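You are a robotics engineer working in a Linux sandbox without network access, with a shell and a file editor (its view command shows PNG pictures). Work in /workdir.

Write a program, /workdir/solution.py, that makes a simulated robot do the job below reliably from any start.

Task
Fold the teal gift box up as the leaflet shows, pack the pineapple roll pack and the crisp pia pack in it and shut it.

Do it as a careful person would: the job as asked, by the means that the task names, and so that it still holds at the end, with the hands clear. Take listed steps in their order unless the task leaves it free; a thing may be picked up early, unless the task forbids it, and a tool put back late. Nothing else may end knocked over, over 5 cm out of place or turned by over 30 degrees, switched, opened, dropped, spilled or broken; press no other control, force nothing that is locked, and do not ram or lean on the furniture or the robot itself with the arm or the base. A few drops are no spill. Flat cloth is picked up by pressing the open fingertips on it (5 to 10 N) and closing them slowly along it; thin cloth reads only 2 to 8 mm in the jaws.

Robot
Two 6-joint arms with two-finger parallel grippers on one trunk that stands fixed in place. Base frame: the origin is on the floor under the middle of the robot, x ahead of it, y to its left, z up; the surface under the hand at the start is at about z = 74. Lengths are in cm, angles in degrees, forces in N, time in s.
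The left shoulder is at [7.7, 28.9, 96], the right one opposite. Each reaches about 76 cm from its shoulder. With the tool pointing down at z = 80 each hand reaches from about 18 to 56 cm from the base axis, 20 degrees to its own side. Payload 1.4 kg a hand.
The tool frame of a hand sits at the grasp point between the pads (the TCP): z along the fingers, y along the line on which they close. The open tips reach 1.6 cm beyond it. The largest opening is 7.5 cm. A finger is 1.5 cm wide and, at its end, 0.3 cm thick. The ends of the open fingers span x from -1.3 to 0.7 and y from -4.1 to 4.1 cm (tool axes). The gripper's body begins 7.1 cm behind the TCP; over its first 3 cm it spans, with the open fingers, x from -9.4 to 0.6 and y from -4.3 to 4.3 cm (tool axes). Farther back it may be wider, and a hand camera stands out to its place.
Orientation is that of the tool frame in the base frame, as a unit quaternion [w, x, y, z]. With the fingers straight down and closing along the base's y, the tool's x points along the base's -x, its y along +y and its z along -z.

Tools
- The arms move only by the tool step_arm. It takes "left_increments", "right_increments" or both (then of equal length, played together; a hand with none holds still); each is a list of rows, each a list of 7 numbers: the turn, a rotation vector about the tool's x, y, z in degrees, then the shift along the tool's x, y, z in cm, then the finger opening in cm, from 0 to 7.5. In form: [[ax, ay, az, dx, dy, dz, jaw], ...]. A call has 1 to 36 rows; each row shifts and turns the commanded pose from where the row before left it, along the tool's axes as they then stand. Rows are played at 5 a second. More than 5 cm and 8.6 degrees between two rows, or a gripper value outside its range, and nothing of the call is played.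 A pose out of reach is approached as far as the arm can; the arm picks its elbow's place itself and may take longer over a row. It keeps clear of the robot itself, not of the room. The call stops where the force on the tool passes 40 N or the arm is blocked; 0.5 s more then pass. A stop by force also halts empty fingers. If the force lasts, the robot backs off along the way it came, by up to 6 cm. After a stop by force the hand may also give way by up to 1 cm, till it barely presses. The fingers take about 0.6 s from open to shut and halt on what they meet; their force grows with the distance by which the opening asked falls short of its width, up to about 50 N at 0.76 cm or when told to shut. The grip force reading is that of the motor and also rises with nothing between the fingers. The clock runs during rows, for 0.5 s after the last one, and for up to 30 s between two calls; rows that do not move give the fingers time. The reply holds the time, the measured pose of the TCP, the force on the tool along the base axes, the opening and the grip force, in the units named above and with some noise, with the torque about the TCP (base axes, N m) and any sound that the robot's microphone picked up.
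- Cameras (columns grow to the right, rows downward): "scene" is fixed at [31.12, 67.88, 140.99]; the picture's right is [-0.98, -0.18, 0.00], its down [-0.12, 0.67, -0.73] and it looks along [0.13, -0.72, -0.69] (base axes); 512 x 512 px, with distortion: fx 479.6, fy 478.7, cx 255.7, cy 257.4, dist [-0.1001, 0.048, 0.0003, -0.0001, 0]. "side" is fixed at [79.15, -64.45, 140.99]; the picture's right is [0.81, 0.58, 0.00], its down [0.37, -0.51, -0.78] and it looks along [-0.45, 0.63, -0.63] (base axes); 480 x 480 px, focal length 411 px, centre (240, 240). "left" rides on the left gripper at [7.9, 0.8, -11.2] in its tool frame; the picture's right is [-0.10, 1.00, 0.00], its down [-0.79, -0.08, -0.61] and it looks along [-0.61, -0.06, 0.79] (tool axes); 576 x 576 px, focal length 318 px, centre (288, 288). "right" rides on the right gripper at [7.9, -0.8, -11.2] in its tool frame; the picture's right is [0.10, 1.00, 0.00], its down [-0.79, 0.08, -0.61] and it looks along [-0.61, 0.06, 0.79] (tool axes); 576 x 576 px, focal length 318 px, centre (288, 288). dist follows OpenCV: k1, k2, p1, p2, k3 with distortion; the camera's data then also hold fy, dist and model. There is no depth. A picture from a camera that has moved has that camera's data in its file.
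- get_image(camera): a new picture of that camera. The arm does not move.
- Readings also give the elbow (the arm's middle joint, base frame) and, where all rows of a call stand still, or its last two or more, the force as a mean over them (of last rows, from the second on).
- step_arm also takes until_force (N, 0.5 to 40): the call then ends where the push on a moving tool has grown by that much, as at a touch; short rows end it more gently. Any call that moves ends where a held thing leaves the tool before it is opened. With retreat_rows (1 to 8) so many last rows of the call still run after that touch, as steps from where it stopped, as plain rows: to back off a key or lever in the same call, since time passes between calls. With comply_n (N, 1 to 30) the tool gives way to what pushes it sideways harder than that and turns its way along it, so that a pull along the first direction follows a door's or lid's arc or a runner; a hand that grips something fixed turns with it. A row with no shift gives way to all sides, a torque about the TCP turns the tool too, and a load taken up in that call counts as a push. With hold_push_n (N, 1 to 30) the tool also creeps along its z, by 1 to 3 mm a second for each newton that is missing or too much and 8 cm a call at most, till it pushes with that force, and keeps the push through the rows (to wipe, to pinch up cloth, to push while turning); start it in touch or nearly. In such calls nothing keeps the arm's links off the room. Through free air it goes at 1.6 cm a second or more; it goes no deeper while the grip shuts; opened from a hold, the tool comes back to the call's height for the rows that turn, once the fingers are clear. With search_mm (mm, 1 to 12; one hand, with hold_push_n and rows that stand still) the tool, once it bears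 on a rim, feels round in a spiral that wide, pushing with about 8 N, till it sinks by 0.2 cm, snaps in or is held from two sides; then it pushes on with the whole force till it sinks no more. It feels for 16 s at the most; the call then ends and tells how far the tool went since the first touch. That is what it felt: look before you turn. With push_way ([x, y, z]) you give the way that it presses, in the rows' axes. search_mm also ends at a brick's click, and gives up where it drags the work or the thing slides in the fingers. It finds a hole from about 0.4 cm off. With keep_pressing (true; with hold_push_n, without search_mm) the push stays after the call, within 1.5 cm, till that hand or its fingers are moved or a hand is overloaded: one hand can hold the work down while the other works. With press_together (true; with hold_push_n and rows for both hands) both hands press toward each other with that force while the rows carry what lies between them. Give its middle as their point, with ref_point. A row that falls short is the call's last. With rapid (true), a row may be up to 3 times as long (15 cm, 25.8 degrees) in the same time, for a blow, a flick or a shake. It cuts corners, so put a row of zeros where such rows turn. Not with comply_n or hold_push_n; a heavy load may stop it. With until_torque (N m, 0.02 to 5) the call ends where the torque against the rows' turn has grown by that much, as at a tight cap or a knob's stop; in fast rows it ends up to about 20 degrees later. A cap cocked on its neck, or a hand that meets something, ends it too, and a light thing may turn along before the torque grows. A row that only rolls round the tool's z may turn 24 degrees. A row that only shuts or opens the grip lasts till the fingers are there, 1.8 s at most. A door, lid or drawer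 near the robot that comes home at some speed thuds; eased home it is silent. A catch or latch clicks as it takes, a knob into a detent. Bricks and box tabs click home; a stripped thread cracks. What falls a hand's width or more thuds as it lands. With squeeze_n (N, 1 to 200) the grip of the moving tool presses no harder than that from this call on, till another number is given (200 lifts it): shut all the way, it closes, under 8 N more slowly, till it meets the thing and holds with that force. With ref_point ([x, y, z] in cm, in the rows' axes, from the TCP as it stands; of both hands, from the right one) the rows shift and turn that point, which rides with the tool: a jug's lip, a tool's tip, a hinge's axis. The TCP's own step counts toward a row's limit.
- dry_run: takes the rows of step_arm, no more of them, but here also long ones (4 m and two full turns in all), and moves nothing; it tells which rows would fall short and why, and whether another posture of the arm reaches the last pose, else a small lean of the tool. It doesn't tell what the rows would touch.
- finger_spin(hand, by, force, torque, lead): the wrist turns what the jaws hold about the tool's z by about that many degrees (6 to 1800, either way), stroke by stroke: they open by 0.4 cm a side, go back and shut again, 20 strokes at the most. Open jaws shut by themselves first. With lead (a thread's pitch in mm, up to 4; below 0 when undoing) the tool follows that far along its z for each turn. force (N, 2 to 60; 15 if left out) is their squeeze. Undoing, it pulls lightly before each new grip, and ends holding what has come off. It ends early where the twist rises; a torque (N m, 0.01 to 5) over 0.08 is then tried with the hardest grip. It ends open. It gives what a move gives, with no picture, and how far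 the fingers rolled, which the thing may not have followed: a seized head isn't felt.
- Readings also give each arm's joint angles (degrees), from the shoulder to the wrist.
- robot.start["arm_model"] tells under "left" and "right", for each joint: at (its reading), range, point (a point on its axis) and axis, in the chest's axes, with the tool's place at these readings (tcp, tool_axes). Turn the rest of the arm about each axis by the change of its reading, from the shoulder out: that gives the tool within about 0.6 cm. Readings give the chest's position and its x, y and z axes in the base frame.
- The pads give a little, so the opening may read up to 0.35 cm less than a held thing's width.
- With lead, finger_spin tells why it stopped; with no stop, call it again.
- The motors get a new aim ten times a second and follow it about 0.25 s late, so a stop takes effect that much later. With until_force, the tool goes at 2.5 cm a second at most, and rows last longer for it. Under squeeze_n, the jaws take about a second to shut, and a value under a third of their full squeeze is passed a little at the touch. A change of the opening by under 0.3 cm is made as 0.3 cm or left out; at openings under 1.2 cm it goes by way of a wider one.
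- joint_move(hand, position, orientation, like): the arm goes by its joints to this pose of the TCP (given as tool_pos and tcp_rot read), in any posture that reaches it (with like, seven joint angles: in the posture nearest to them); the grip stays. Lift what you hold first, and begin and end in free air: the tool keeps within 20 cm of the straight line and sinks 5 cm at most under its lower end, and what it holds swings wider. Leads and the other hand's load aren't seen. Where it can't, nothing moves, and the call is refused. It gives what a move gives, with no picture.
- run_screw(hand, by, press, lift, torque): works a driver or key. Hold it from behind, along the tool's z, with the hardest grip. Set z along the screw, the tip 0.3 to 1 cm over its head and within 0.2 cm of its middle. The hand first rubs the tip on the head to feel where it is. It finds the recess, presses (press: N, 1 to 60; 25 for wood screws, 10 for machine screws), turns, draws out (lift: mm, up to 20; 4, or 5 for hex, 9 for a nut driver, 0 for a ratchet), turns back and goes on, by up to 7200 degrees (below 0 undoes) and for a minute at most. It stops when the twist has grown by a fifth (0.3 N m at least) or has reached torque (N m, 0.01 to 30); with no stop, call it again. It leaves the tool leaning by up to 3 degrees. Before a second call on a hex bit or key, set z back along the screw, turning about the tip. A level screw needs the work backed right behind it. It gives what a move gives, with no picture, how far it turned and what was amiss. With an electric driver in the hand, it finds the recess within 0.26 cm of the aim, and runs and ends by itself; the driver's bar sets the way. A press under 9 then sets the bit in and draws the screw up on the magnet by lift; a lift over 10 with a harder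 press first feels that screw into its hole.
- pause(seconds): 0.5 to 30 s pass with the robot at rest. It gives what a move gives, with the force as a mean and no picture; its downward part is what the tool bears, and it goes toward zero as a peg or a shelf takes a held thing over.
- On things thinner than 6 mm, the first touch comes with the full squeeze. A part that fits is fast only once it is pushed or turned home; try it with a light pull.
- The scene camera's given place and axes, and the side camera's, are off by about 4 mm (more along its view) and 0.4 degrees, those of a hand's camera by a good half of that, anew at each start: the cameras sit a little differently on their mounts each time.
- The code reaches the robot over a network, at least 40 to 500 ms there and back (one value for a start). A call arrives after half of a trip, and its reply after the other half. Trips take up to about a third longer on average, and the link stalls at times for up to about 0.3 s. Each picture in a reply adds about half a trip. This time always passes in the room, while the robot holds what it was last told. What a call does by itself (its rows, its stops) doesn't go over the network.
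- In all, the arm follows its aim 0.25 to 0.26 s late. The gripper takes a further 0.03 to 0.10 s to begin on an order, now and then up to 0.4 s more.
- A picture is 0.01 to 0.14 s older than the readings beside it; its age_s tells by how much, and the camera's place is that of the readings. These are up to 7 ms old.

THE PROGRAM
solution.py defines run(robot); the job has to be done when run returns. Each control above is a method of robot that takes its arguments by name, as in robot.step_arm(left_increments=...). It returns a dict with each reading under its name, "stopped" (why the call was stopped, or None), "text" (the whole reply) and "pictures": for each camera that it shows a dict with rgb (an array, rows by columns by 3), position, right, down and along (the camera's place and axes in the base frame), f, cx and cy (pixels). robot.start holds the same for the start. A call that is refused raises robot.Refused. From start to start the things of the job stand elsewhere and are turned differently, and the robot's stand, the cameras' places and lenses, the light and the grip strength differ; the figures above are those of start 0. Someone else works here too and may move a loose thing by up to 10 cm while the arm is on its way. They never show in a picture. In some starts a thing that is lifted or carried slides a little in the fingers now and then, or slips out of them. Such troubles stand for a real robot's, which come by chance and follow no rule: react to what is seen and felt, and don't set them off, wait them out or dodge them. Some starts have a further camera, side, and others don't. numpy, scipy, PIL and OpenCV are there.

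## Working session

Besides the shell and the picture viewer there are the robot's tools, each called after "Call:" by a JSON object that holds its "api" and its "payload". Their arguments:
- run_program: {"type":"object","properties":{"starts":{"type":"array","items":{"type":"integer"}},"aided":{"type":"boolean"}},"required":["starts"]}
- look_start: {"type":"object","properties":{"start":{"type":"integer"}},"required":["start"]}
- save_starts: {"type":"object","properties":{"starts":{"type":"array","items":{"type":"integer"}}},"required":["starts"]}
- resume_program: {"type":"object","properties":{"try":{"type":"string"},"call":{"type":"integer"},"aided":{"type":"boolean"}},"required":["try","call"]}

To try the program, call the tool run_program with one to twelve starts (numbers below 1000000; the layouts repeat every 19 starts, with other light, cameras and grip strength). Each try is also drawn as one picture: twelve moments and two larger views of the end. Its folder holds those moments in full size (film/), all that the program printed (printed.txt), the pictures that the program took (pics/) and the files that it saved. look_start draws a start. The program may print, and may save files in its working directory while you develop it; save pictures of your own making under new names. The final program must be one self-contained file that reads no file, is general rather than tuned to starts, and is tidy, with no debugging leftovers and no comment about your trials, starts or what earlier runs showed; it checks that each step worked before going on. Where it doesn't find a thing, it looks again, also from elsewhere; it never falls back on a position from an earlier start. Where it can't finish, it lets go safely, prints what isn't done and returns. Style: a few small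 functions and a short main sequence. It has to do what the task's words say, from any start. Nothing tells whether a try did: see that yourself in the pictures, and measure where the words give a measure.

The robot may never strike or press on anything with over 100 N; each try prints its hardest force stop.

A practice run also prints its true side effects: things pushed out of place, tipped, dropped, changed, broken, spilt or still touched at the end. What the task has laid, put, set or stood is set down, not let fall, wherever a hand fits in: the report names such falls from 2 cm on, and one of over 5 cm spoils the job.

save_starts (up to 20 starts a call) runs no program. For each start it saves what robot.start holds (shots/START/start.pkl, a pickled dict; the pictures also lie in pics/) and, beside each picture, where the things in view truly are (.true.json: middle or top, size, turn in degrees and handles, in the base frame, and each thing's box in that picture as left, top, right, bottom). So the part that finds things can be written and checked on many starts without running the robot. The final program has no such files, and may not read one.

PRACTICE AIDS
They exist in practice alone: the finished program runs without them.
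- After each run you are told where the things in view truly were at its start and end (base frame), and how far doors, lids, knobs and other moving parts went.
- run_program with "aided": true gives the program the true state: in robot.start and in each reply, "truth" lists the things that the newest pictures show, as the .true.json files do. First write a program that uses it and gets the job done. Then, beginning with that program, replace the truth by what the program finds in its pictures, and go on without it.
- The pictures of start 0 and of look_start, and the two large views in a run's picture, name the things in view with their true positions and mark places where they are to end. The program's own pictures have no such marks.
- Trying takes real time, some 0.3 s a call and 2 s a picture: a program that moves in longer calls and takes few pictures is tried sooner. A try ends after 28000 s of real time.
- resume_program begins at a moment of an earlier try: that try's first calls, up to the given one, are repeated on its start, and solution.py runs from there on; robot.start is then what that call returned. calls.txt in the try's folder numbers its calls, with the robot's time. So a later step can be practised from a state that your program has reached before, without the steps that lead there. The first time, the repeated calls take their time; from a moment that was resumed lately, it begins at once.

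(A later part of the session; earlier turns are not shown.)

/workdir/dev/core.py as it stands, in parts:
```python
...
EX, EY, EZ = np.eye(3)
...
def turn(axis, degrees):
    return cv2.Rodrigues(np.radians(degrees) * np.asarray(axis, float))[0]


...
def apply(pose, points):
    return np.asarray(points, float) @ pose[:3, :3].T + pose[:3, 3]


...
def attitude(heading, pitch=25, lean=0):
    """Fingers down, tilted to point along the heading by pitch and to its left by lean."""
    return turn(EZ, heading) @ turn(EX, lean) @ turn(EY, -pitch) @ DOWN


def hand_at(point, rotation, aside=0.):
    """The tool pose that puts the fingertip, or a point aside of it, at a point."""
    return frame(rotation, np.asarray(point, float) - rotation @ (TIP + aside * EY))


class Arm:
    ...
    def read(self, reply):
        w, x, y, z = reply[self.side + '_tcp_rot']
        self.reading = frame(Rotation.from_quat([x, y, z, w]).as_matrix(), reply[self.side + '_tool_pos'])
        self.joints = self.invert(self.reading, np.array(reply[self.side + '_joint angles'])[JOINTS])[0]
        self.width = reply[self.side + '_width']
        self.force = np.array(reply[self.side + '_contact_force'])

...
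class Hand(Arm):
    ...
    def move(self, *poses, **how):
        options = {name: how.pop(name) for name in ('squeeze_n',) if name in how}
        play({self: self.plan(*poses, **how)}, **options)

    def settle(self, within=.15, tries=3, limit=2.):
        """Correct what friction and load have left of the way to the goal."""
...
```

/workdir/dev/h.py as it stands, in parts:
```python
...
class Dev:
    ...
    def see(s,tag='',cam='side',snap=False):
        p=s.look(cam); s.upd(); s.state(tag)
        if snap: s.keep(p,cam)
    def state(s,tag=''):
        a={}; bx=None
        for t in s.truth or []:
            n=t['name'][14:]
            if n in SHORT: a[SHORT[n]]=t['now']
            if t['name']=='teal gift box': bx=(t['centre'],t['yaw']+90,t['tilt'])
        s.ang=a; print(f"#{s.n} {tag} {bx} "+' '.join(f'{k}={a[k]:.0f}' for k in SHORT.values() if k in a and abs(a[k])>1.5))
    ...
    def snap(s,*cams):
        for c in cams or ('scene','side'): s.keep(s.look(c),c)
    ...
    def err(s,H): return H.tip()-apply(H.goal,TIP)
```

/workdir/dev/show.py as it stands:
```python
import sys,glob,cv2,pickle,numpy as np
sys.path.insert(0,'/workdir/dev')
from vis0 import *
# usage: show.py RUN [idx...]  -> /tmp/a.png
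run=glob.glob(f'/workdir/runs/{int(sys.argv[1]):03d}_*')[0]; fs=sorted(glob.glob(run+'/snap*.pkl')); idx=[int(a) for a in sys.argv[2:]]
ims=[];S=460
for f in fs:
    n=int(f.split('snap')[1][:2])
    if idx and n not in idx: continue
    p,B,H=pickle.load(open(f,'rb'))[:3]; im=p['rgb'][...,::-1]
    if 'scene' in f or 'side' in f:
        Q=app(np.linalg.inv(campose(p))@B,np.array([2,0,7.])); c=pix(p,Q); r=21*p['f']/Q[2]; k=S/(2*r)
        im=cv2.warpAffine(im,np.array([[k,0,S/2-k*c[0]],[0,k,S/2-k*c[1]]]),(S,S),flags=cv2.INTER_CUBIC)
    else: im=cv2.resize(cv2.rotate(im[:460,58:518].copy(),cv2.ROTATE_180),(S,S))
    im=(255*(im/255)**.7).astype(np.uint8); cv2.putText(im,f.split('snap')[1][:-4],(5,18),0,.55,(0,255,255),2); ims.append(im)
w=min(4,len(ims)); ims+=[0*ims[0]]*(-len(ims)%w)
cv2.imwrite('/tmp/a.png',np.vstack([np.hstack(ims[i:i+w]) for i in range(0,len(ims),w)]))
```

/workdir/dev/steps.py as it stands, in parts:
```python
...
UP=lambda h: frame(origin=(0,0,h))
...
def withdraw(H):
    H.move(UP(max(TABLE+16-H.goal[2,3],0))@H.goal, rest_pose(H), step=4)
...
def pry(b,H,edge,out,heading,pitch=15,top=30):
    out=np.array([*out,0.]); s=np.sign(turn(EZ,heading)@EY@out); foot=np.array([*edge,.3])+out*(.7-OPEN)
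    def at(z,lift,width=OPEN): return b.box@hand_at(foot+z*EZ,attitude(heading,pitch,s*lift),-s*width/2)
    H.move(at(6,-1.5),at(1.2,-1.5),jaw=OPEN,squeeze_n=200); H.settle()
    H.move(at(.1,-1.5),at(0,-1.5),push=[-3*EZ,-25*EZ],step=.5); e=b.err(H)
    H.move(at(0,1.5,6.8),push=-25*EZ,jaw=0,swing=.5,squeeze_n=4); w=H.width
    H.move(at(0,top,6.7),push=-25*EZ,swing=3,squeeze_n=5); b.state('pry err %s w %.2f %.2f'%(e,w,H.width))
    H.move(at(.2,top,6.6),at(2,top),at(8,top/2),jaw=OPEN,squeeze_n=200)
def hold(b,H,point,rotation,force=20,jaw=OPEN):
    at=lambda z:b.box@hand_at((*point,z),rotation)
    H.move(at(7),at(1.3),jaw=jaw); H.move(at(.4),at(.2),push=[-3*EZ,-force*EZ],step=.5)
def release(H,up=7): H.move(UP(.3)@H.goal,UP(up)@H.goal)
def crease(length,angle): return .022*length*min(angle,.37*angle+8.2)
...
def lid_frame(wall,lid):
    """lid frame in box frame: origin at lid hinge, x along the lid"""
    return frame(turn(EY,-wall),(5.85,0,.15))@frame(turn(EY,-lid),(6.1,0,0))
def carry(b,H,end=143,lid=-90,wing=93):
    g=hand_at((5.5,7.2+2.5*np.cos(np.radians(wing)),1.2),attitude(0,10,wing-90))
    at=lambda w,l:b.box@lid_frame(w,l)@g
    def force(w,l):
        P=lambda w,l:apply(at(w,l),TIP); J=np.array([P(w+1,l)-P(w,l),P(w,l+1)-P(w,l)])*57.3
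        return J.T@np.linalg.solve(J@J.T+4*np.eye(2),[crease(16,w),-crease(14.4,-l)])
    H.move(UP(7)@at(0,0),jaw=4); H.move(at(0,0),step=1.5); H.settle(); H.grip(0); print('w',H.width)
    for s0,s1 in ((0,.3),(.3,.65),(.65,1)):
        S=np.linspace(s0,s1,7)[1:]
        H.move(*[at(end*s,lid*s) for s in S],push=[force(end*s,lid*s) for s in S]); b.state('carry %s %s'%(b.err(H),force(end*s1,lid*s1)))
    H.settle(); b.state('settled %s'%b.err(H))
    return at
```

Call:
{"api": "resume_program", "payload": {"try": "026_start0", "call": 45, "aided": true}}

```text
start 0: the program crashed; ended at 131 s after 30 calls; force stops 0; side effects: gift mailer is still touched; gift mailer left dust is still touched; picture: runs/027_start0/film.png
truly, at the start (base frame, cm): teal gift box middle [40.6, -2.6, 74.1], turned -77.0 degrees; pineapple roll pack middle [43.1, 26.3, 74.9], turned -55.0 degrees; teal gift box inside top [41.0, -2.5, 74.3], turned -77.0 degrees; crisp pia pack middle [38.5, -33.0, 74.9], turned 35.0 degrees; teal gift box right front ear middle [34.4, -14.9, 74.1], turned to -0.0 degrees (shut 90.0, open 0.0); teal gift box left front ear middle [29.7, 5.8, 74.1], turned to -0.0 degrees (shut 90.0, open 0.0); teal gift box left wall top middle [37.3, 11.8, 74.1], turned to 0.0 degrees (shut 90.0, open 0.0); teal gift box right outer wall middle [43.1, -13.7, 74.1], turned to -0.0 degrees (shut 90.0, open 0.0); teal gift box left outer wall middle [38.1, 8.5, 74.1], turned to -0.0 degrees (shut 90.0, open 0.0); teal gift box left inner wall middle [36.6, 15.0, 74.1], turned to 0.0 degrees (shut 90.0, open 0.0); teal gift box right wall top middle [43.9, -17.0, 74.1], turned to 0.0 degrees (shut 90.0, open 0.0); teal gift box right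 inner wall middle [44.6, -20.3, 74.1], turned to 0.0 degrees (shut 90.0, open 0.0); teal gift box front wall middle [31.9, -4.6, 74.1], turned to 0.0 degrees (shut 90.0, open 0.0); teal gift box right back ear middle [51.6, -11.0, 74.1], turned to 0.0 degrees (shut 90.0, open 0.0); teal gift box left back ear middle [46.9, 9.7, 74.1], turned to 0.0 degrees (shut 90.0, open 0.0); teal gift box back wall middle [49.4, -0.6, 74.1], turned to -0.0 degrees (shut 90.0, open 0.0)
truly, at the end (base frame, cm): teal gift box middle [31.3, 0.6, 74.1], turned -86.0 degrees; pineapple roll pack middle [43.1, 26.3, 74.9], turned -55.0 degrees; teal gift box inside top [31.7, 0.7, 74.3], turned -86.0 degrees; crisp pia pack middle [38.5, -33.0, 74.9], turned 35.0 degrees; teal gift box left lid wing middle [37.0, 8.0, 86.4], turned to 94.6 degrees (shut 90.0, open 0.0); teal gift box right outer wall middle [32.0, -10.7, 74.2], turned to 0.0 degrees (shut 90.0, open 0.0); teal gift box lid middle [39.5, 1.1, 85.8], turned to -6.3 degrees (shut 90.0, open 0.0); teal gift box right front ear middle [23.2, -10.5, 74.2], turned to 0.0 degrees (shut 90.0, open 0.0); teal gift box front wall middle [22.4, 0.1, 74.2], turned to 0.2 degrees (shut 90.0, open 0.0); teal gift box right wall top middle [32.2, -14.1, 74.2], turned to 0.0 degrees (shut 90.0, open 0.0); teal gift box tuck flap middle [41.6, 1.3, 93.9], turned to 0.1 degrees (shut 90.0, open 0.0); teal gift box right back ear middle [38.3, -9.6, 77.0], turned to 0.1 degrees (shut 90.0, open 0.0); teal gift box back wall middle [37.7, 1.0, 77.2], turned to 81.8 degrees (shut 90.0, open 0.0); teal gift box left back ear middle [37.0, 11.6, 77.0], turned to 0.1 degrees (shut 90.0, open 0.0); teal gift box right inner wall middle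 [32.5, -17.4, 74.2], turned to 0.0 degrees (shut 90.0, open 0.0); teal gift box right lid wing middle [37.8, -6.1, 86.4], turned to 92.8 degrees (shut 90.0, open 0.0)
truly, parts that move: teal gift box right front ear turns from 90 (shut) to 0 (open) degrees: -0 at the start, -0 to -0 on the way, 0 at the end; teal gift box left front ear turns from 90 (shut) to 0 (open) degrees: -0 at the start, -0 to -0 on the way, 0 at the end; teal gift box left wall top turns from 90 (shut) to 0 (open) degrees: 0 at the start, 0 to 0 on the way, 0 at the end; teal gift box right outer wall turns from 90 (shut) to 0 (open) degrees: -0 at the start, -0 to -0 on the way, 0 at the end; teal gift box left outer wall turns from 90 (shut) to 0 (open) degrees: -0 at the start, -0 to -0 on the way, 0 at the end; teal gift box left inner wall turns from 90 (shut) to 0 (open) degrees: 0 at the start, 0 to 0 on the way, -0 at the end; teal gift box right wall top turns from 90 (shut) to 0 (open) degrees: 0 at the start, 0 to 0 on the way, 0 at the end; teal gift box right inner wall turns from 90 (shut) to 0 (open) degrees: 0 at the start, 0 to 0 on the way, 0 at the end
resume 77.0 77.0
#48  ([31.8, 0.3, 74.2], 0.0, 0) LW=93 RW=14
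#51 held ([31.8, 0.3, 74.2], 0.0, 0) LW=85 RW=14
#57 under [ 0.15 -0.77 -0.09] ([31.8, 0.3, 74.2], 0.0, 0) LW=85 RW=15
#58 swept [-0.62  0.07 -0.6 ] ([31.8, 0.3, 74.2], 0.0, 0) LW=85 RW=167
#61 settled [-0.12 -0.08 -0.19] ([31.8, 0.3, 74.2], 0.0, 0) LW=85 RW=163
#65 done ([31.8, 0.3, 74.2], 0.0, 0) LW=85 RW=93
#68 held ([31.8, 0.3, 74.1], 0.0, 0) RW=93
w 0.22
#72 carry [ 1.    0.66 -1.3 ] [-1.32  0.   -0.45] ([31.6, 0.5, 74.2], 2.0, 0) B=27 lid=-9 LW=94 RW=93
#73 carry [1.44 1.06 0.19] [-2.2   0.   -3.16] ([31.3, 0.6, 74.1], 3.0, 0) B=59 lid=-11 LW=94 RW=93
#74 carry [2.35 0.98 3.2 ] [-0.63  0.   -4.94] ([31.3, 0.6, 74.1], 4.0, 0) B=81 lid=-6 LW=94 RW=93
Traceback (most recent call last):
  File "solution.py", line 10, in run
    at=carry(b,L); b.snap('side','scene'); b.state()
  File "/workdir/dev/steps.py", line 55, in carry
    H.settle(); b.state('settled %s'%b.err(H))
    ~~~~~~~~^^
  File "/workdir/dev/core.py", line 179, in settle
    play({self: self.rows() + self.rows()})
    ~~~~^^^^^^^^^^^^^^^^^^^^^^^^^^^^^^^^^^^
  File "/workdir/dev/core.py", line 201, in play
    raise Trouble(f"an arm was held up: {reply['stopped'] or reply['text']}")
core.Trouble: an arm was held up: clock: 130.5
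left_tool_pos: [37.79, 9.0, 86.25]
left_tcp_rot: [0.56, -0.032, 0.823, 0.089]
left_contact_force: [7.4, 3.8, 14.4]
left_wrist_torque: [0.58, -0.58, -0.2]
left_width: 0.22
left_gripper_force: 50.2
left_joint angles: [53.1, 16.7, 0.0, 140.1, -25.3, 147.4, 29.8]
left_elbow: [11.7, 22.3, 121.3]
left hand out of reach, approached as far as the arm can: row 1 (row 1: the arm would meet the robot's body; short by 1.2 cm and 2.0 degrees)
right_tool_pos: [27.6, -4.24, 75.54]
right_tcp_rot: [0.278, -0.628, 0.692, 0.224]
right_contact_force: [-1.6, -2.7, 25.2]
right_wrist_torque: [0.1, 0.04, 0.06]
right_width: 3.48
right_gripper_force: 0.0
right_joint angles: [41.8, 24.2, 0.0, 146.1, -25.0, 64.9, -34.7]
right_elbow: [15.51, -21.48, 120.12]
left joints allow a turn about the tool's z of: [100.0, -80.0]
chest position: [-0.04, 0.0, 95.99]
chest axes: [[1.0, 0.0, 0.0003], [0.0, 1.0, 0.0], [-0.0003, 0.0, 1.0]]
```

```bash
cd /workdir
cat > solution.py <<'E'
import sys; sys.path.insert(0,'/workdir/dev')
from h import *; from steps import *
def run(robot):
    b=Dev(robot,parent='026'); L,R=b.hands; b.see()
    o=np.array([18.7,7.2,.15]); al=lambda a:np.array([0,np.cos(np.radians(a)),np.sin(np.radians(a))])
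    at=lambda a,s,r=4:b.box@hand_at(o+r*al(a)+s*.5*al(a+90),attitude(0,25,-15 if s<0 else 0))
    L.move(UP(5)@at(115,1),at(115,1))
    for a in (80,65,45,20):
        L.move(*[at(x,1) for x in np.linspace(100,a,6)]); L.settle(); b.state(); m=b.ang.get('LW'); L.move(at(110,1),rest=3); b.state('back from %s'%m)
    L.move(UP(5)@at(110,1),UP(6)@at(10,-1,5.5),at(10,-1,6.5),at(12,-1))
    for a in (70,100,130):
        L.move(*[at(x,-1) for x in np.linspace(30,a,6)]); L.settle(); b.state(); m=b.ang.get('LW'); L.move(at(60,-1),at(20,-1),rest=3); b.state('fwd from %s'%m)
E
```

```text
(no output)
```

Call:
{"api": "resume_program", "payload": {"try": "026_start0", "call": 45, "aided": true}}

```text
start 0: the program ran to its end; ended at 121 s after 32 calls; force stops 0; side effects: gift mailer lid is still touched; picture: runs/028_start0/film.png
truly, at the start (base frame, cm): teal gift box middle [40.6, -2.6, 74.1], turned -77.0 degrees; pineapple roll pack middle [43.1, 26.3, 74.9], turned -55.0 degrees; teal gift box inside top [41.0, -2.5, 74.3], turned -77.0 degrees; crisp pia pack middle [38.5, -33.0, 74.9], turned 35.0 degrees; teal gift box right front ear middle [34.4, -14.9, 74.1], turned to -0.0 degrees (shut 90.0, open 0.0); teal gift box left front ear middle [29.7, 5.8, 74.1], turned to -0.0 degrees (shut 90.0, open 0.0); teal gift box left wall top middle [37.3, 11.8, 74.1], turned to 0.0 degrees (shut 90.0, open 0.0); teal gift box right outer wall middle [43.1, -13.7, 74.1], turned to -0.0 degrees (shut 90.0, open 0.0); teal gift box left outer wall middle [38.1, 8.5, 74.1], turned to -0.0 degrees (shut 90.0, open 0.0); teal gift box left inner wall middle [36.6, 15.0, 74.1], turned to 0.0 degrees (shut 90.0, open 0.0); teal gift box right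 wall top middle [43.9, -17.0, 74.1], turned to 0.0 degrees (shut 90.0, open 0.0); teal gift box right inner wall middle [44.6, -20.3, 74.1], turned to 0.0 degrees (shut 90.0, open 0.0); teal gift box front wall middle [31.9, -4.6, 74.1], turned to 0.0 degrees (shut 90.0, open 0.0); teal gift box right back ear middle [51.6, -11.0, 74.1], turned to 0.0 degrees (shut 90.0, open 0.0); teal gift box left back ear middle [46.9, 9.7, 74.1], turned to 0.0 degrees (shut 90.0, open 0.0); teal gift box back wall middle [49.4, -0.6, 74.1], turned to -0.0 degrees (shut 90.0, open 0.0)
truly, at the end (base frame, cm): teal gift box middle [31.9, 0.3, 74.2], turned -90.0 degrees; pineapple roll pack middle [43.1, 26.3, 74.9], turned -55.0 degrees; teal gift box inside top [32.3, 0.3, 74.3], turned -90.0 degrees; crisp pia pack middle [38.5, -33.0, 74.9], turned 35.0 degrees; teal gift box left lid wing middle [49.7, 8.1, 76.3], turned to 76.5 degrees (shut 90.0, open 0.0); teal gift box lid middle [49.6, 0.4, 74.1], turned to -0.0 degrees (shut 90.0, open 0.0); teal gift box right lid wing middle [49.7, -9.0, 74.7], turned to 14.3 degrees (shut 90.0, open 0.0); teal gift box back wall middle [40.8, 0.3, 74.2], turned to -0.0 degrees (shut 90.0, open 0.0); teal gift box tuck flap middle [58.0, 0.4, 74.2], turned to 0.1 degrees (shut 90.0, open 0.0); teal gift box right back ear middle [40.7, -10.3, 74.2], turned to 0.1 degrees (shut 90.0, open 0.0); teal gift box left back ear middle [40.7, 10.9, 74.2], turned to 0.1 degrees (shut 90.0, open 0.0); teal gift box right outer wall middle [31.9, -11.1, 74.2], turned to 0.0 degrees (shut 90.0, open 0.0); teal gift box left outer wall middle [31.8, 11.7, 74.2], turned to -0.0 degrees (shut 90.0, open 0.0); teal gift box left wall top middle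 [31.8, 15.1, 74.2], turned to -0.0 degrees (shut 90.0, open 0.0); teal gift box right wall top middle [31.9, -14.5, 74.2], turned to 0.0 degrees (shut 90.0, open 0.0); teal gift box left inner wall middle [31.8, 18.4, 74.2], turned to -0.0 degrees (shut 90.0, open 0.0)
truly, parts that move: teal gift box right front ear turns from 90 (shut) to 0 (open) degrees: -0 at the start, -0 to -0 on the way, -0 at the end; teal gift box left front ear turns from 90 (shut) to 0 (open) degrees: -0 at the start, -0 to -0 on the way, -0 at the end; teal gift box left wall top turns from 90 (shut) to 0 (open) degrees: 0 at the start, 0 to 0 on the way, -0 at the end; teal gift box right outer wall turns from 90 (shut) to 0 (open) degrees: -0 at the start, -0 to -0 on the way, 0 at the end; teal gift box left outer wall turns from 90 (shut) to 0 (open) degrees: -0 at the start, -0 to -0 on the way, -0 at the end; teal gift box left inner wall turns from 90 (shut) to 0 (open) degrees: 0 at the start, 0 to 0 on the way, -0 at the end; teal gift box right wall top turns from 90 (shut) to 0 (open) degrees: 0 at the start, 0 to 0 on the way, 0 at the end; teal gift box right inner wall turns from 90 (shut) to 0 (open) degrees: 0 at the start, 0 to 0 on the way, 0 at the end
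resume 77.0 77.0
#46  ([31.8, 0.3, 74.2], 0.0, 0) LW=93 RW=14
#51  ([31.9, 0.3, 74.2], 0.0, 0) LW=81 RW=14
#52 back from 81.4 ([31.9, 0.3, 74.2], 0.0, 0) LW=81 RW=14
#54  ([31.9, 0.3, 74.2], 0.0, 0) LW=70 RW=14
#55 back from 69.9 ([31.9, 0.3, 74.2], 0.0, 0) LW=74 RW=14
#57  ([31.9, 0.3, 74.2], 0.0, 0) LW=51 RW=14
#58 back from 50.7 ([31.9, 0.3, 74.2], 0.0, 0) LW=74 RW=14
#62  ([31.9, 0.3, 74.2], 0.0, 0) LW=27 RW=14
#63 back from 27.1 ([31.9, 0.3, 74.2], 0.0, 0) LW=57 RW=14
#68  ([31.9, 0.3, 74.2], 0.0, 0) LW=73 RW=14
#69 fwd from 72.6 ([31.9, 0.3, 74.2], 0.0, 0) LW=73 RW=14
#71  ([31.9, 0.3, 74.2], 0.0, 0) LW=94 RW=14
#72 fwd from 93.8 ([31.9, 0.3, 74.2], 0.0, 0) LW=76 RW=14
#76  ([31.9, 0.3, 74.2], 0.0, 0) LW=125 RW=14
#77 fwd from 125.0 ([31.9, 0.3, 74.2], 0.0, 0) LW=76 RW=14
```

```bash
cd /workdir
python3 - <<'E'
s=open('/workdir/dev/steps.py').read()
s=s[:s.index('def carry(')]+'''def back_wall(b):
    L,R=b.hands
    def at(w,d,y,pitch,lean,off=.55): return b.box@hand_at(apply(lid_frame(w,0),(d,y,-off)),attitude(0,pitch,-lean))
    def force(w,d): return b.box[:3,:3]@turn(EY,-w)@EZ*crease(16,w)/(6.1+d)
    hold(b,R,(-1.3,-4.5),attitude(80,42)); b.see('held')
    L.move(UP(7)@at(0,4.3,13.2,15,50,-.15),UP(1)@at(0,4.3,13.2,15,50,-.15),jaw=0); L.move(at(0,4.3,13,15,50,-.15),step=.5); L.settle()
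    L.move(at(0,4.3,10.8,15,50,-.15),step=.5); b.state('under %s'%b.err(L))
    way=[(8,4.3,10.2,13),(18,4.1,9.7,10),(30,3.7,9,6),(42,3,8,3),(55,2.2,7,0),(70,1.5,6,0),(80,1.3,5.5,0),(90,1.3,5,0)]
    for part in (way[:3],way[3:5],way[5:]):
        L.move(*[at(w,d,y,p,50) for w,d,y,p in part],push=[force(w,d) for w,d,y,p in part],step=1); b.state('%s %s'%(part[-1][0],b.err(L)))
        b.snap('side')
    L.move(at(70,1.3,5,0,50),at(50,1.3,5,0,50)); b.state('back')
    release(R); hold(b,R,(0,-18),attitude(90,30),25); b.see('held')
    W=np.linspace(60,143,10)
    L.move(*[at(w,1.3,4,0,50) for w in W],push=[force(w,1.3) for w in W]); b.state('143 %s'%b.err(L)); L.settle(); b.state('settled %s'%b.err(L)); b.snap('side')
    L.move(*[at(w,1.3,4,0,50) for w in (125,105,85,70)]); b.see('done',snap=True)
'''
open('/workdir/dev/steps.py','w').write(s)
E
cat > solution.py <<'E'
import sys; sys.path.insert(0,'/workdir/dev')
from h import *; from steps import *
def run(robot):
    b=Dev(robot,parent='025'); L,R=b.hands; b.see()
    withdraw(R); pry(b,L,(18.3,12.35),(0,1),0,30)
    back_wall(b)
E
```

```text
(no output)
```

Call:
{"api": "resume_program", "payload": {"try": "025_start0", "call": 8, "aided": true}}

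```text
start 0: the program ran to its end; ended at 70 s after 37 calls; force stops 0; side effects: gift mailer right inner is still touched; picture: runs/029_start0/film.png
truly, at the start (base frame, cm): teal gift box middle [40.6, -2.6, 74.1], turned -77.0 degrees; pineapple roll pack middle [43.1, 26.3, 74.9], turned -55.0 degrees; teal gift box inside top [41.0, -2.5, 74.3], turned -77.0 degrees; crisp pia pack middle [38.5, -33.0, 74.9], turned 35.0 degrees; teal gift box right front ear middle [34.4, -14.9, 74.1], turned to -0.0 degrees (shut 90.0, open 0.0); teal gift box left front ear middle [29.7, 5.8, 74.1], turned to -0.0 degrees (shut 90.0, open 0.0); teal gift box left wall top middle [37.3, 11.8, 74.1], turned to 0.0 degrees (shut 90.0, open 0.0); teal gift box right outer wall middle [43.1, -13.7, 74.1], turned to -0.0 degrees (shut 90.0, open 0.0); teal gift box left outer wall middle [38.1, 8.5, 74.1], turned to -0.0 degrees (shut 90.0, open 0.0); teal gift box left inner wall middle [36.6, 15.0, 74.1], turned to 0.0 degrees (shut 90.0, open 0.0); teal gift box right wall top middle [43.9, -17.0, 74.1], turned to 0.0 degrees (shut 90.0, open 0.0); teal gift box right inner wall middle [44.6, -20.3, 74.1], turned to 0.0 degrees (shut 90.0, open 0.0); teal gift box front wall middle [31.9, -4.6, 74.1], turned to 0.0 degrees (shut 90.0, open 0.0); teal gift box right back ear middle [51.6, -11.0, 74.1], turned to 0.0 degrees (shut 90.0, open 0.0); teal gift box left back ear middle [46.9, 9.7, 74.1], turned to 0.0 degrees (shut 90.0, open 0.0); teal gift box back wall middle [49.4, -0.6, 74.1], turned to -0.0 degrees (shut 90.0, open 0.0)
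truly, at the end (base frame, cm): teal gift box middle [31.8, 0.4, 74.2], turned -90.0 degrees; pineapple roll pack middle [43.1, 26.3, 74.9], turned -55.0 degrees; teal gift box inside top [32.2, 0.4, 74.3], turned -90.0 degrees; crisp pia pack middle [38.5, -33.0, 74.9], turned 35.0 degrees; teal gift box right inner wall middle [31.9, -17.7, 74.1], turned to 0.2 degrees (shut 90.0, open 0.0); teal gift box right wall top middle [31.9, -14.4, 74.1], turned to -0.1 degrees (shut 90.0, open 0.0); teal gift box right outer wall middle [31.9, -11.0, 74.2], turned to -0.0 degrees (shut 90.0, open 0.0); teal gift box back wall middle [40.8, 0.4, 74.2], turned to 0.1 degrees (shut 90.0, open 0.0); teal gift box left back ear middle [40.6, 11.1, 74.2], turned to 0.1 degrees (shut 90.0, open 0.0); teal gift box left lid wing middle [49.6, 9.6, 75.3], turned to 29.8 degrees (shut 90.0, open 0.0); teal gift box right front ear middle [23.0, -10.2, 74.2], turned to 0.0 degrees (shut 90.0, open 0.0); teal gift box right back ear middle [40.7, -10.2, 74.2], turned to 0.0 degrees (shut 90.0, open 0.0); teal gift box lid middle [49.6, 0.5, 74.2], turned to -0.1 degrees (shut 90.0, open 0.0); teal gift box left outer wall middle [31.8, 11.8, 74.2], turned to 0.0 degrees (shut 90.0, open 0.0); teal gift box left wall top middle [31.8, 15.2, 74.2], turned to 0.0 degrees (shut 90.0, open 0.0); teal gift box right lid wing middle [49.7, -9.0, 74.2], turned to 0.0 degrees (shut 90.0, open 0.0)
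truly, parts that move: teal gift box right front ear turns from 90 (shut) to 0 (open) degrees: -0 at the start, -0 to -0 on the way, 0 at the end; teal gift box left front ear turns from 90 (shut) to 0 (open) degrees: -0 at the start, -0 to -0 on the way, 0 at the end; teal gift box left wall top turns from 90 (shut) to 0 (open) degrees: 0 at the start, 0 to 0 on the way, 0 at the end; teal gift box right outer wall turns from 90 (shut) to 0 (open) degrees: -0 at the start, -0 to -0 on the way, -0 at the end; teal gift box left outer wall turns from 90 (shut) to 0 (open) degrees: -0 at the start, -0 to -0 on the way, 0 at the end; teal gift box left inner wall turns from 90 (shut) to 0 (open) degrees: 0 at the start, 0 to 0 on the way, -0 at the end; teal gift box right wall top turns from 90 (shut) to 0 (open) degrees: 0 at the start, -0.1 to 0 on the way, -0.1 at the end; teal gift box right inner wall turns from 90 (shut) to 0 (open) degrees: 0 at the start, 0 to 0.2 on the way, 0.2 at the end
resume 14.1 14.1
#9  ([31.8, 0.4, 74.2], 0.0, 0) 
#17 pry err [-1.4   0.65 -1.  ] w 6.40 5.83 ([31.8, 0.4, 74.2], 0.0, 0) LW=37
#21 held ([31.8, 0.4, 74.1], 0.0, 0) LW=13
#27 under [-0.04  0.68 -0.35] ([31.8, 0.4, 74.1], 0.0, 0) LW=16
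#28 30 [ 0.64  0.79 -0.72] ([31.8, 0.4, 74.1], 0.0, 0) B=6 lid=4 LW=51
#30 55 [-0.73 -0.09 -0.27] ([31.8, 0.4, 74.1], 0.0, 0) LW=30
#32 90 [-1.31 -0.12 -0.33] ([31.8, 0.4, 74.1], 0.0, 0) LW=30
#34 back ([31.8, 0.4, 74.1], 0.0, 0) LW=30
#38 held ([31.8, 0.4, 74.2], 0.0, 0) LW=30
#39 143 [-1.48  0.43 -0.9 ] ([31.8, 0.4, 74.2], 0.0, 0) 
#42 settled [-0.1   0.04  0.03] ([31.8, 0.4, 74.2], 0.0, 0) 
#45 done ([31.8, 0.4, 74.2], 0.0, 0) LW=30
```

```bash
cd /workdir; python3 dev/show.py 29 1 2 3; cat runs/029_start0/log.txt | sed -n 14,24p
```

```text
24 45.8 [('left', [0.5, 0.6, 1.6], 0.0)]
25 46.8 [('left', [-4.8, 0.4, 1.6], 0.0)]
26 47.7 [('left', [0.0, 0.4, 2.3], 0.0)]
27 49.5 [('left', [0.5, 3.3, 2.1], 0.0)]
28 51.4 [('left', [-0.5, 2.5, -2.5], 0.0)]
30 53.5 [('left', [4.3, -0.8, -1.7], 0.0)]
32 55.7 [('left', [3.3, 0.9, -2.3], 0.0)]
34 57.0 [('left', [-5.3, -0.3, 1.1], 0.0)]
35 58.9 [('right', [0.4, -1.1, -1.4], 7.51)]
36 61.1 [('right', [0.4, 1.3, 1.1], 7.51)]
37 62.9 [('right', [-3.5, 0.4, 28.6], 7.45)]
```

View /tmp/a.png

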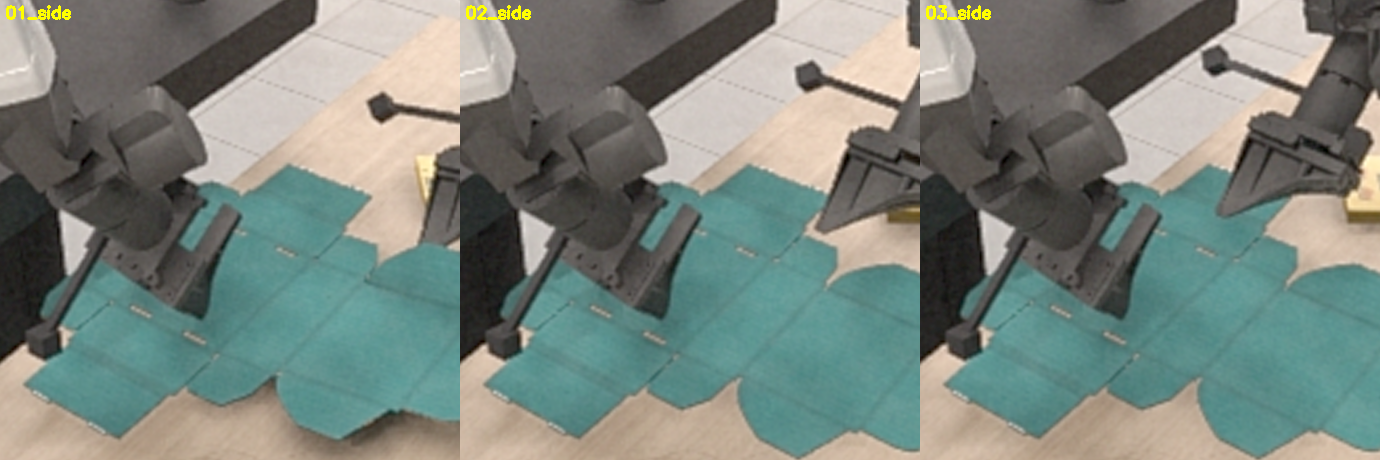

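```bash
cd /workdir; python3 - <<'E'
s=open('/workdir/dev/steps.py').read()
s=s[:s.index('def back_wall(')]+'''def back_wall(b):
    L,R=b.hands
    def at(w,d,y,pitch,lean=55,off=.55): return b.box@hand_at(apply(lid_frame(w,0),(d,y,-off)),attitude(0,pitch,-lean))
    def force(w,d,side=0): return b.box[:3,:3]@(turn(EY,-w)@EZ*(crease(16,w)+9*np.cos(np.radians(w)))/(6.1+d)-side*EY)
    hold(b,R,(-1.3,-4.5),attitude(80,42)); b.see('held')
    L.move(UP(7)@at(0,4.3,13.2,10,55,-.15),UP(1)@at(0,4.3,13.2,10,55,-.15),jaw=0); L.move(at(0,4.3,13,10,55,-.25),step=.5); L.settle()
    L.move(at(0,4.3,11,10,55,-.25),at(0,4.3,9.8,10,55,-1),at(0,4,8.5,10,55,-.7),at(0,3.7,7.4,10,55,-.3),push=-2*EY,step=.5); b.state('under %s'%b.err(L))
    way=[(8,3.6,6.8,10),(14,3.5,6,8),(22,3.3,5.5,6),(32,3,5,4),(42,2.6,5,2),(55,2.2,5,0),(70,1.8,5,0),(80,1.6,5,0),(90,1.6,5,0)]
    for part in (way[:3],way[3:6],way[6:]):
        L.move(*[at(w,d,y,p) for w,d,y,p in part],push=[force(w,d,2*(w<45)) for w,d,y,p in part],step=1); b.state('%s %s'%(part[-1][0],b.err(L)))
        b.snap('side')
    L.move(at(70,1.6,5,0),at(50,1.6,5,0)); b.state('back')
    release(R); hold(b,R,(0,-18),attitude(90,30),25); b.see('held')
    W=np.linspace(60,143,10)
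    L.move(*[at(w,1.6,4,0,50) for w in W],push=[force(w,1.6) for w in W]); b.state('143 %s'%b.err(L)); L.settle(); b.state('settled %s'%b.err(L)); b.snap('side')
    L.move(*[at(w,1.6,4,0,50) for w in (125,105,85,70)]); b.see('done',snap=True)
'''
open('/workdir/dev/steps.py','w').write(s)
E
cat > solution.py <<'E'
import sys; sys.path.insert(0,'/workdir/dev')
from h import *; from steps import *
def run(robot):
    b=Dev(robot,parent='029'); L,R=b.hands; b.see()
    back_wall(b)
E
```

```text
(no output)
```

Call:
{"api": "resume_program", "payload": {"try": "029_start0", "call": 17, "aided": true}}

```text
start 0: the program crashed; ended at 40 s after 5 calls; force stops 1, the hardest at 40 N; side effects: gift mailer is still touched; gift mailer left dust is still touched; picture: runs/030_start0/film.png
truly, at the start (base frame, cm): teal gift box middle [40.6, -2.6, 74.1], turned -77.0 degrees; pineapple roll pack middle [43.1, 26.3, 74.9], turned -55.0 degrees; teal gift box inside top [41.0, -2.5, 74.3], turned -77.0 degrees; crisp pia pack middle [38.5, -33.0, 74.9], turned 35.0 degrees; teal gift box right front ear middle [34.4, -14.9, 74.1], turned to -0.0 degrees (shut 90.0, open 0.0); teal gift box left front ear middle [29.7, 5.8, 74.1], turned to -0.0 degrees (shut 90.0, open 0.0); teal gift box left wall top middle [37.3, 11.8, 74.1], turned to 0.0 degrees (shut 90.0, open 0.0); teal gift box right outer wall middle [43.1, -13.7, 74.1], turned to -0.0 degrees (shut 90.0, open 0.0); teal gift box left outer wall middle [38.1, 8.5, 74.1], turned to -0.0 degrees (shut 90.0, open 0.0); teal gift box left inner wall middle [36.6, 15.0, 74.1], turned to 0.0 degrees (shut 90.0, open 0.0); teal gift box right wall top middle [43.9, -17.0, 74.1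], turned to 0.0 degrees (shut 90.0, open 0.0); teal gift box right inner wall middle [44.6, -20.3, 74.1], turned to 0.0 degrees (shut 90.0, open 0.0); teal gift box front wall middle [31.9, -4.6, 74.1], turned to 0.0 degrees (shut 90.0, open 0.0); teal gift box right back ear middle [51.6, -11.0, 74.1], turned to 0.0 degrees (shut 90.0, open 0.0); teal gift box left back ear middle [46.9, 9.7, 74.1], turned to 0.0 degrees (shut 90.0, open 0.0); teal gift box back wall middle [49.4, -0.6, 74.1], turned to -0.0 degrees (shut 90.0, open 0.0)
truly, at the end (base frame, cm): teal gift box middle [31.7, 0.5, 74.2], turned -89.0 degrees; pineapple roll pack middle [43.1, 26.3, 74.9], turned -55.0 degrees; teal gift box inside top [32.1, 0.5, 74.3], turned -89.0 degrees; crisp pia pack middle [38.5, -33.0, 74.9], turned 35.0 degrees; teal gift box left lid wing middle [49.4, 10.2, 74.7], turned to 13.8 degrees (shut 90.0, open 0.0); teal gift box right outer wall middle [31.9, -10.9, 74.2], turned to 0.0 degrees (shut 90.0, open 0.0); teal gift box left back ear middle [40.3, 11.3, 74.2], turned to 0.1 degrees (shut 90.0, open 0.0); teal gift box right front ear middle [23.1, -10.3, 74.2], turned to 0.0 degrees (shut 90.0, open 0.0); teal gift box front wall middle [22.8, 0.3, 74.2], turned to 0.0 degrees (shut 90.0, open 0.0); teal gift box right wall top middle [32.0, -14.3, 74.2], turned to 0.0 degrees (shut 90.0, open 0.0); teal gift box lid middle [49.5, 0.8, 74.1], turned to 0.0 degrees (shut 90.0, open 0.0); teal gift box right back ear middle [40.7, -9.9, 74.2], turned to 0.0 degrees (shut 90.0, open 0.0); teal gift box back wall middle [40.7, 0.7, 74.2], turned to -0.0 degrees (shut 90.0, open 0.0); teal gift box right inner wall middle [32.0, -17.6, 74.2], turned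 to 0.0 degrees (shut 90.0, open 0.0); teal gift box tuck flap middle [57.9, 1.0, 74.2], turned to 0.1 degrees (shut 90.0, open 0.0); teal gift box left outer wall middle [31.5, 11.9, 74.2], turned to 0.1 degrees (shut 90.0, open 0.0)
truly, parts that move: teal gift box right front ear turns from 90 (shut) to 0 (open) degrees: -0 at the start, -0 to -0 on the way, 0 at the end; teal gift box left front ear turns from 90 (shut) to 0 (open) degrees: -0 at the start, -0 to -0 on the way, 0 at the end; teal gift box left wall top turns from 90 (shut) to 0 (open) degrees: 0 at the start, 0 to 0 on the way, 0 at the end; teal gift box right outer wall turns from 90 (shut) to 0 (open) degrees: -0 at the start, -0 to -0 on the way, 0 at the end; teal gift box left outer wall turns from 90 (shut) to 0 (open) degrees: -0 at the start, -0 to 0.1 on the way, 0.1 at the end; teal gift box left inner wall turns from 90 (shut) to 0 (open) degrees: 0 at the start, 0 to 0 on the way, 0 at the end; teal gift box right wall top turns from 90 (shut) to 0 (open) degrees: 0 at the start, 0 to 0 on the way, 0 at the end; teal gift box right inner wall turns from 90 (shut) to 0 (open) degrees: 0 at the start, 0 to 0 on the way, 0 at the end
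resume 32.6 32.6
#18  ([31.8, 0.4, 74.2], 0.0, 0) LW=37
#21 held ([31.8, 0.4, 74.1], 0.0, 0) LW=37
Traceback (most recent call last):
  File "solution.py", line 5, in run
    back_wall(b)
    ~~~~~~~~~^^^
  File "/workdir/dev/steps.py", line 50, in back_wall
    L.move(UP(7)@at(0,4.3,13.2,10,55,-.15),UP(1)@at(0,4.3,13.2,10,55,-.15),jaw=0); L.move(at(0,4.3,13,10,55,-.25),step=.5); L.settle()
    ~~~~~~^^^^^^^^^^^^^^^^^^^^^^^^^^^^^^^^^^^^^^^^^^^^^^^^^^^^^^^^^^^^^^^^^^^^^^^
  File "/workdir/dev/core.py", line 167, in move
    play({self: self.plan(*poses, **how)}, **options)
    ~~~~^^^^^^^^^^^^^^^^^^^^^^^^^^^^^^^^^^^^^^^^^^^^^
  File "/workdir/dev/core.py", line 201, in play
    raise Trouble(f"an arm was held up: {reply['stopped'] or reply['text']}")
core.Trouble: an arm was held up: stopped in row 8 (right hand): the force on the tool passed its limit at 40 N (the readings are from after the stop); the commanded pose is now the measured one
```

Call:
{"api": "resume_program", "payload": {"try": "029_start0", "call": 18, "aided": true}}

```text
start 0: the program crashed; ended at 67 s after 22 calls; force stops 1, the hardest at 42 N; side effects: gift mailer right side is still touched; gift mailer left dust is still touched; picture: runs/031_start0/film.png
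truly, at the start (base frame, cm): teal gift box middle [40.6, -2.6, 74.1], turned -77.0 degrees; pineapple roll pack middle [43.1, 26.3, 74.9], turned -55.0 degrees; teal gift box inside top [41.0, -2.5, 74.3], turned -77.0 degrees; crisp pia pack middle [38.5, -33.0, 74.9], turned 35.0 degrees; teal gift box right front ear middle [34.4, -14.9, 74.1], turned to -0.0 degrees (shut 90.0, open 0.0); teal gift box left front ear middle [29.7, 5.8, 74.1], turned to -0.0 degrees (shut 90.0, open 0.0); teal gift box left wall top middle [37.3, 11.8, 74.1], turned to 0.0 degrees (shut 90.0, open 0.0); teal gift box right outer wall middle [43.1, -13.7, 74.1], turned to -0.0 degrees (shut 90.0, open 0.0); teal gift box left outer wall middle [38.1, 8.5, 74.1], turned to -0.0 degrees (shut 90.0, open 0.0); teal gift box left inner wall middle [36.6, 15.0, 74.1], turned to 0.0 degrees (shut 90.0, open 0.0); teal gift box right wall top middle [43.9, -17.0, 74.1], turned to 0.0 degrees (shut 90.0, open 0.0); teal gift box right inner wall middle [44.6, -20.3, 74.1], turned to 0.0 degrees (shut 90.0, open 0.0); teal gift box front wall middle [31.9, -4.6, 74.1], turned to 0.0 degrees (shut 90.0, open 0.0); teal gift box right back ear middle [51.6, -11.0, 74.1], turned to 0.0 degrees (shut 90.0, open 0.0); teal gift box left back ear middle [46.9, 9.7, 74.1], turned to 0.0 degrees (shut 90.0, open 0.0); teal gift box back wall middle [49.4, -0.6, 74.1], turned to -0.0 degrees (shut 90.0, open 0.0)
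truly, at the end (base frame, cm): teal gift box middle [25.1, -5.6, 76.5], turned -79.0 degrees; pineapple roll pack middle [43.1, 26.3, 74.9], turned -55.0 degrees; teal gift box inside top [25.5, -5.5, 76.6], turned -79.0 degrees; crisp pia pack middle [38.5, -33.0, 74.9], turned 35.0 degrees; teal gift box right wall top middle [27.9, -19.9, 74.1], turned to 6.1 degrees (shut 90.0, open 0.0); teal gift box left back ear middle [31.0, 5.7, 80.7], turned to -0.2 degrees (shut 90.0, open 0.0); teal gift box right outer wall middle [27.2, -16.6, 74.5], turned to 5.4 degrees (shut 90.0, open 0.0); teal gift box right inner wall middle [28.5, -23.1, 74.2], turned to 1.3 degrees (shut 90.0, open 0.0); teal gift box left lid wing middle [36.8, 3.7, 87.7], turned to 37.2 degrees (shut 90.0, open 0.0); teal gift box right back ear middle [34.9, -14.7, 76.4], turned to -0.1 degrees (shut 90.0, open 0.0); teal gift box back wall middle [33.1, -4.5, 78.7], turned to 46.5 degrees (shut 90.0, open 0.0); teal gift box lid middle [39.3, -4.6, 84.9], turned to -0.8 degrees (shut 90.0, open 0.0); teal gift box left outer wall middle [23.0, 5.4, 78.8], turned to 0.5 degrees (shut 90.0, open 0.0); teal gift box right front ear middle [18.4, -17.4, 74.3], turned to 1.2 degrees (shut 90.0, open 0.0); teal gift box right lid wing middle [41.1, -13.7, 83.0], turned to 0.0 degrees (shut 90.0, open 0.0); teal gift box left wall top middle [22.4, 8.6, 79.5], turned to 1.2 degrees (shut 90.0, open 0.0)
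truly, parts that move: teal gift box right front ear turns from 90 (shut) to 0 (open) degrees: -0 at the start, -0 to 1.3 on the way, 1.2 at the end; teal gift box left front ear turns from 90 (shut) to 0 (open) degrees: -0 at the start, -0 to -0 on the way, -0 at the end; teal gift box left wall top turns from 90 (shut) to 0 (open) degrees: 0 at the start, 0 to 1.2 on the way, 1.2 at the end; teal gift box right outer wall turns from 90 (shut) to 0 (open) degrees: -0 at the start, -0 to 5.4 on the way, 5.4 at the end; teal gift box left outer wall turns from 90 (shut) to 0 (open) degrees: -0 at the start, -0 to 0.5 on the way, 0.5 at the end; teal gift box left inner wall turns from 90 (shut) to 0 (open) degrees: 0 at the start, 0 to 0 on the way, 0 at the end; teal gift box right wall top turns from 90 (shut) to 0 (open) degrees: 0 at the start, 0 to 6.1 on the way, 6.1 at the end; teal gift box right inner wall turns from 90 (shut) to 0 (open) degrees: 0 at the start, 0 to 1.4 on the way, 1.3 at the end
resume 34.7 34.7
#19  ([31.8, 0.4, 74.2], 0.0, 0) LW=13
#22 held ([31.8, 0.4, 74.1], 0.0, 0) LW=13
#28 under [-0.26  0.33 -0.43] ([31.8, 0.4, 74.1], 0.0, 0) LW=49
#29 22 [ 0.42  1.27 -1.15] ([32.0, 0.3, 74.1], -1.0, 0) B=14 lid=2 LW=52
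#31 55 [ 1.75  1.67 -0.68] ([32.1, 0.3, 74.1], -2.0, 0) B=42 lid=5 LW=48
#33 90 [ 2.2   1.82 -0.23] ([32.1, 0.3, 74.1], -2.0, 0) B=72 LW=32
#35 back ([32.1, 0.3, 74.1], -2.0, 0) B=47 lid=3 LW=46
#39 held ([27.2, -4.1, 75.2], 5.0, 5) B=19 RT=4 LW=32
Traceback (most recent call last):
  File "solution.py", line 5, in run
    back_wall(b)
    ~~~~~~~~~^^^
  File "/workdir/dev/steps.py", line 59, in back_wall
    L.move(*[at(w,1.6,4,0,50) for w in W],push=[force(w,1.6) for w in W]); b.state('143 %s'%b.err(L)); L.settle(); b.state('settled %s'%b.err(L)); b.snap('side')
    ~~~~~~^^^^^^^^^^^^^^^^^^^^^^^^^^^^^^^^^^^^^^^^^^^^^^^^^^^^^^^^^^^^^^^
  File "/workdir/dev/core.py", line 167, in move
    play({self: self.plan(*poses, **how)}, **options)
    ~~~~^^^^^^^^^^^^^^^^^^^^^^^^^^^^^^^^^^^^^^^^^^^^^
  File "/workdir/dev/core.py", line 201, in play
    raise Trouble(f"an arm was held up: {reply['stopped'] or reply['text']}")
core.Trouble: an arm was held up: stopped in row 10 (right hand): the force on the tool passed its limit at 42 N (the readings are from after the stop); the commanded pose is now the measured one
```

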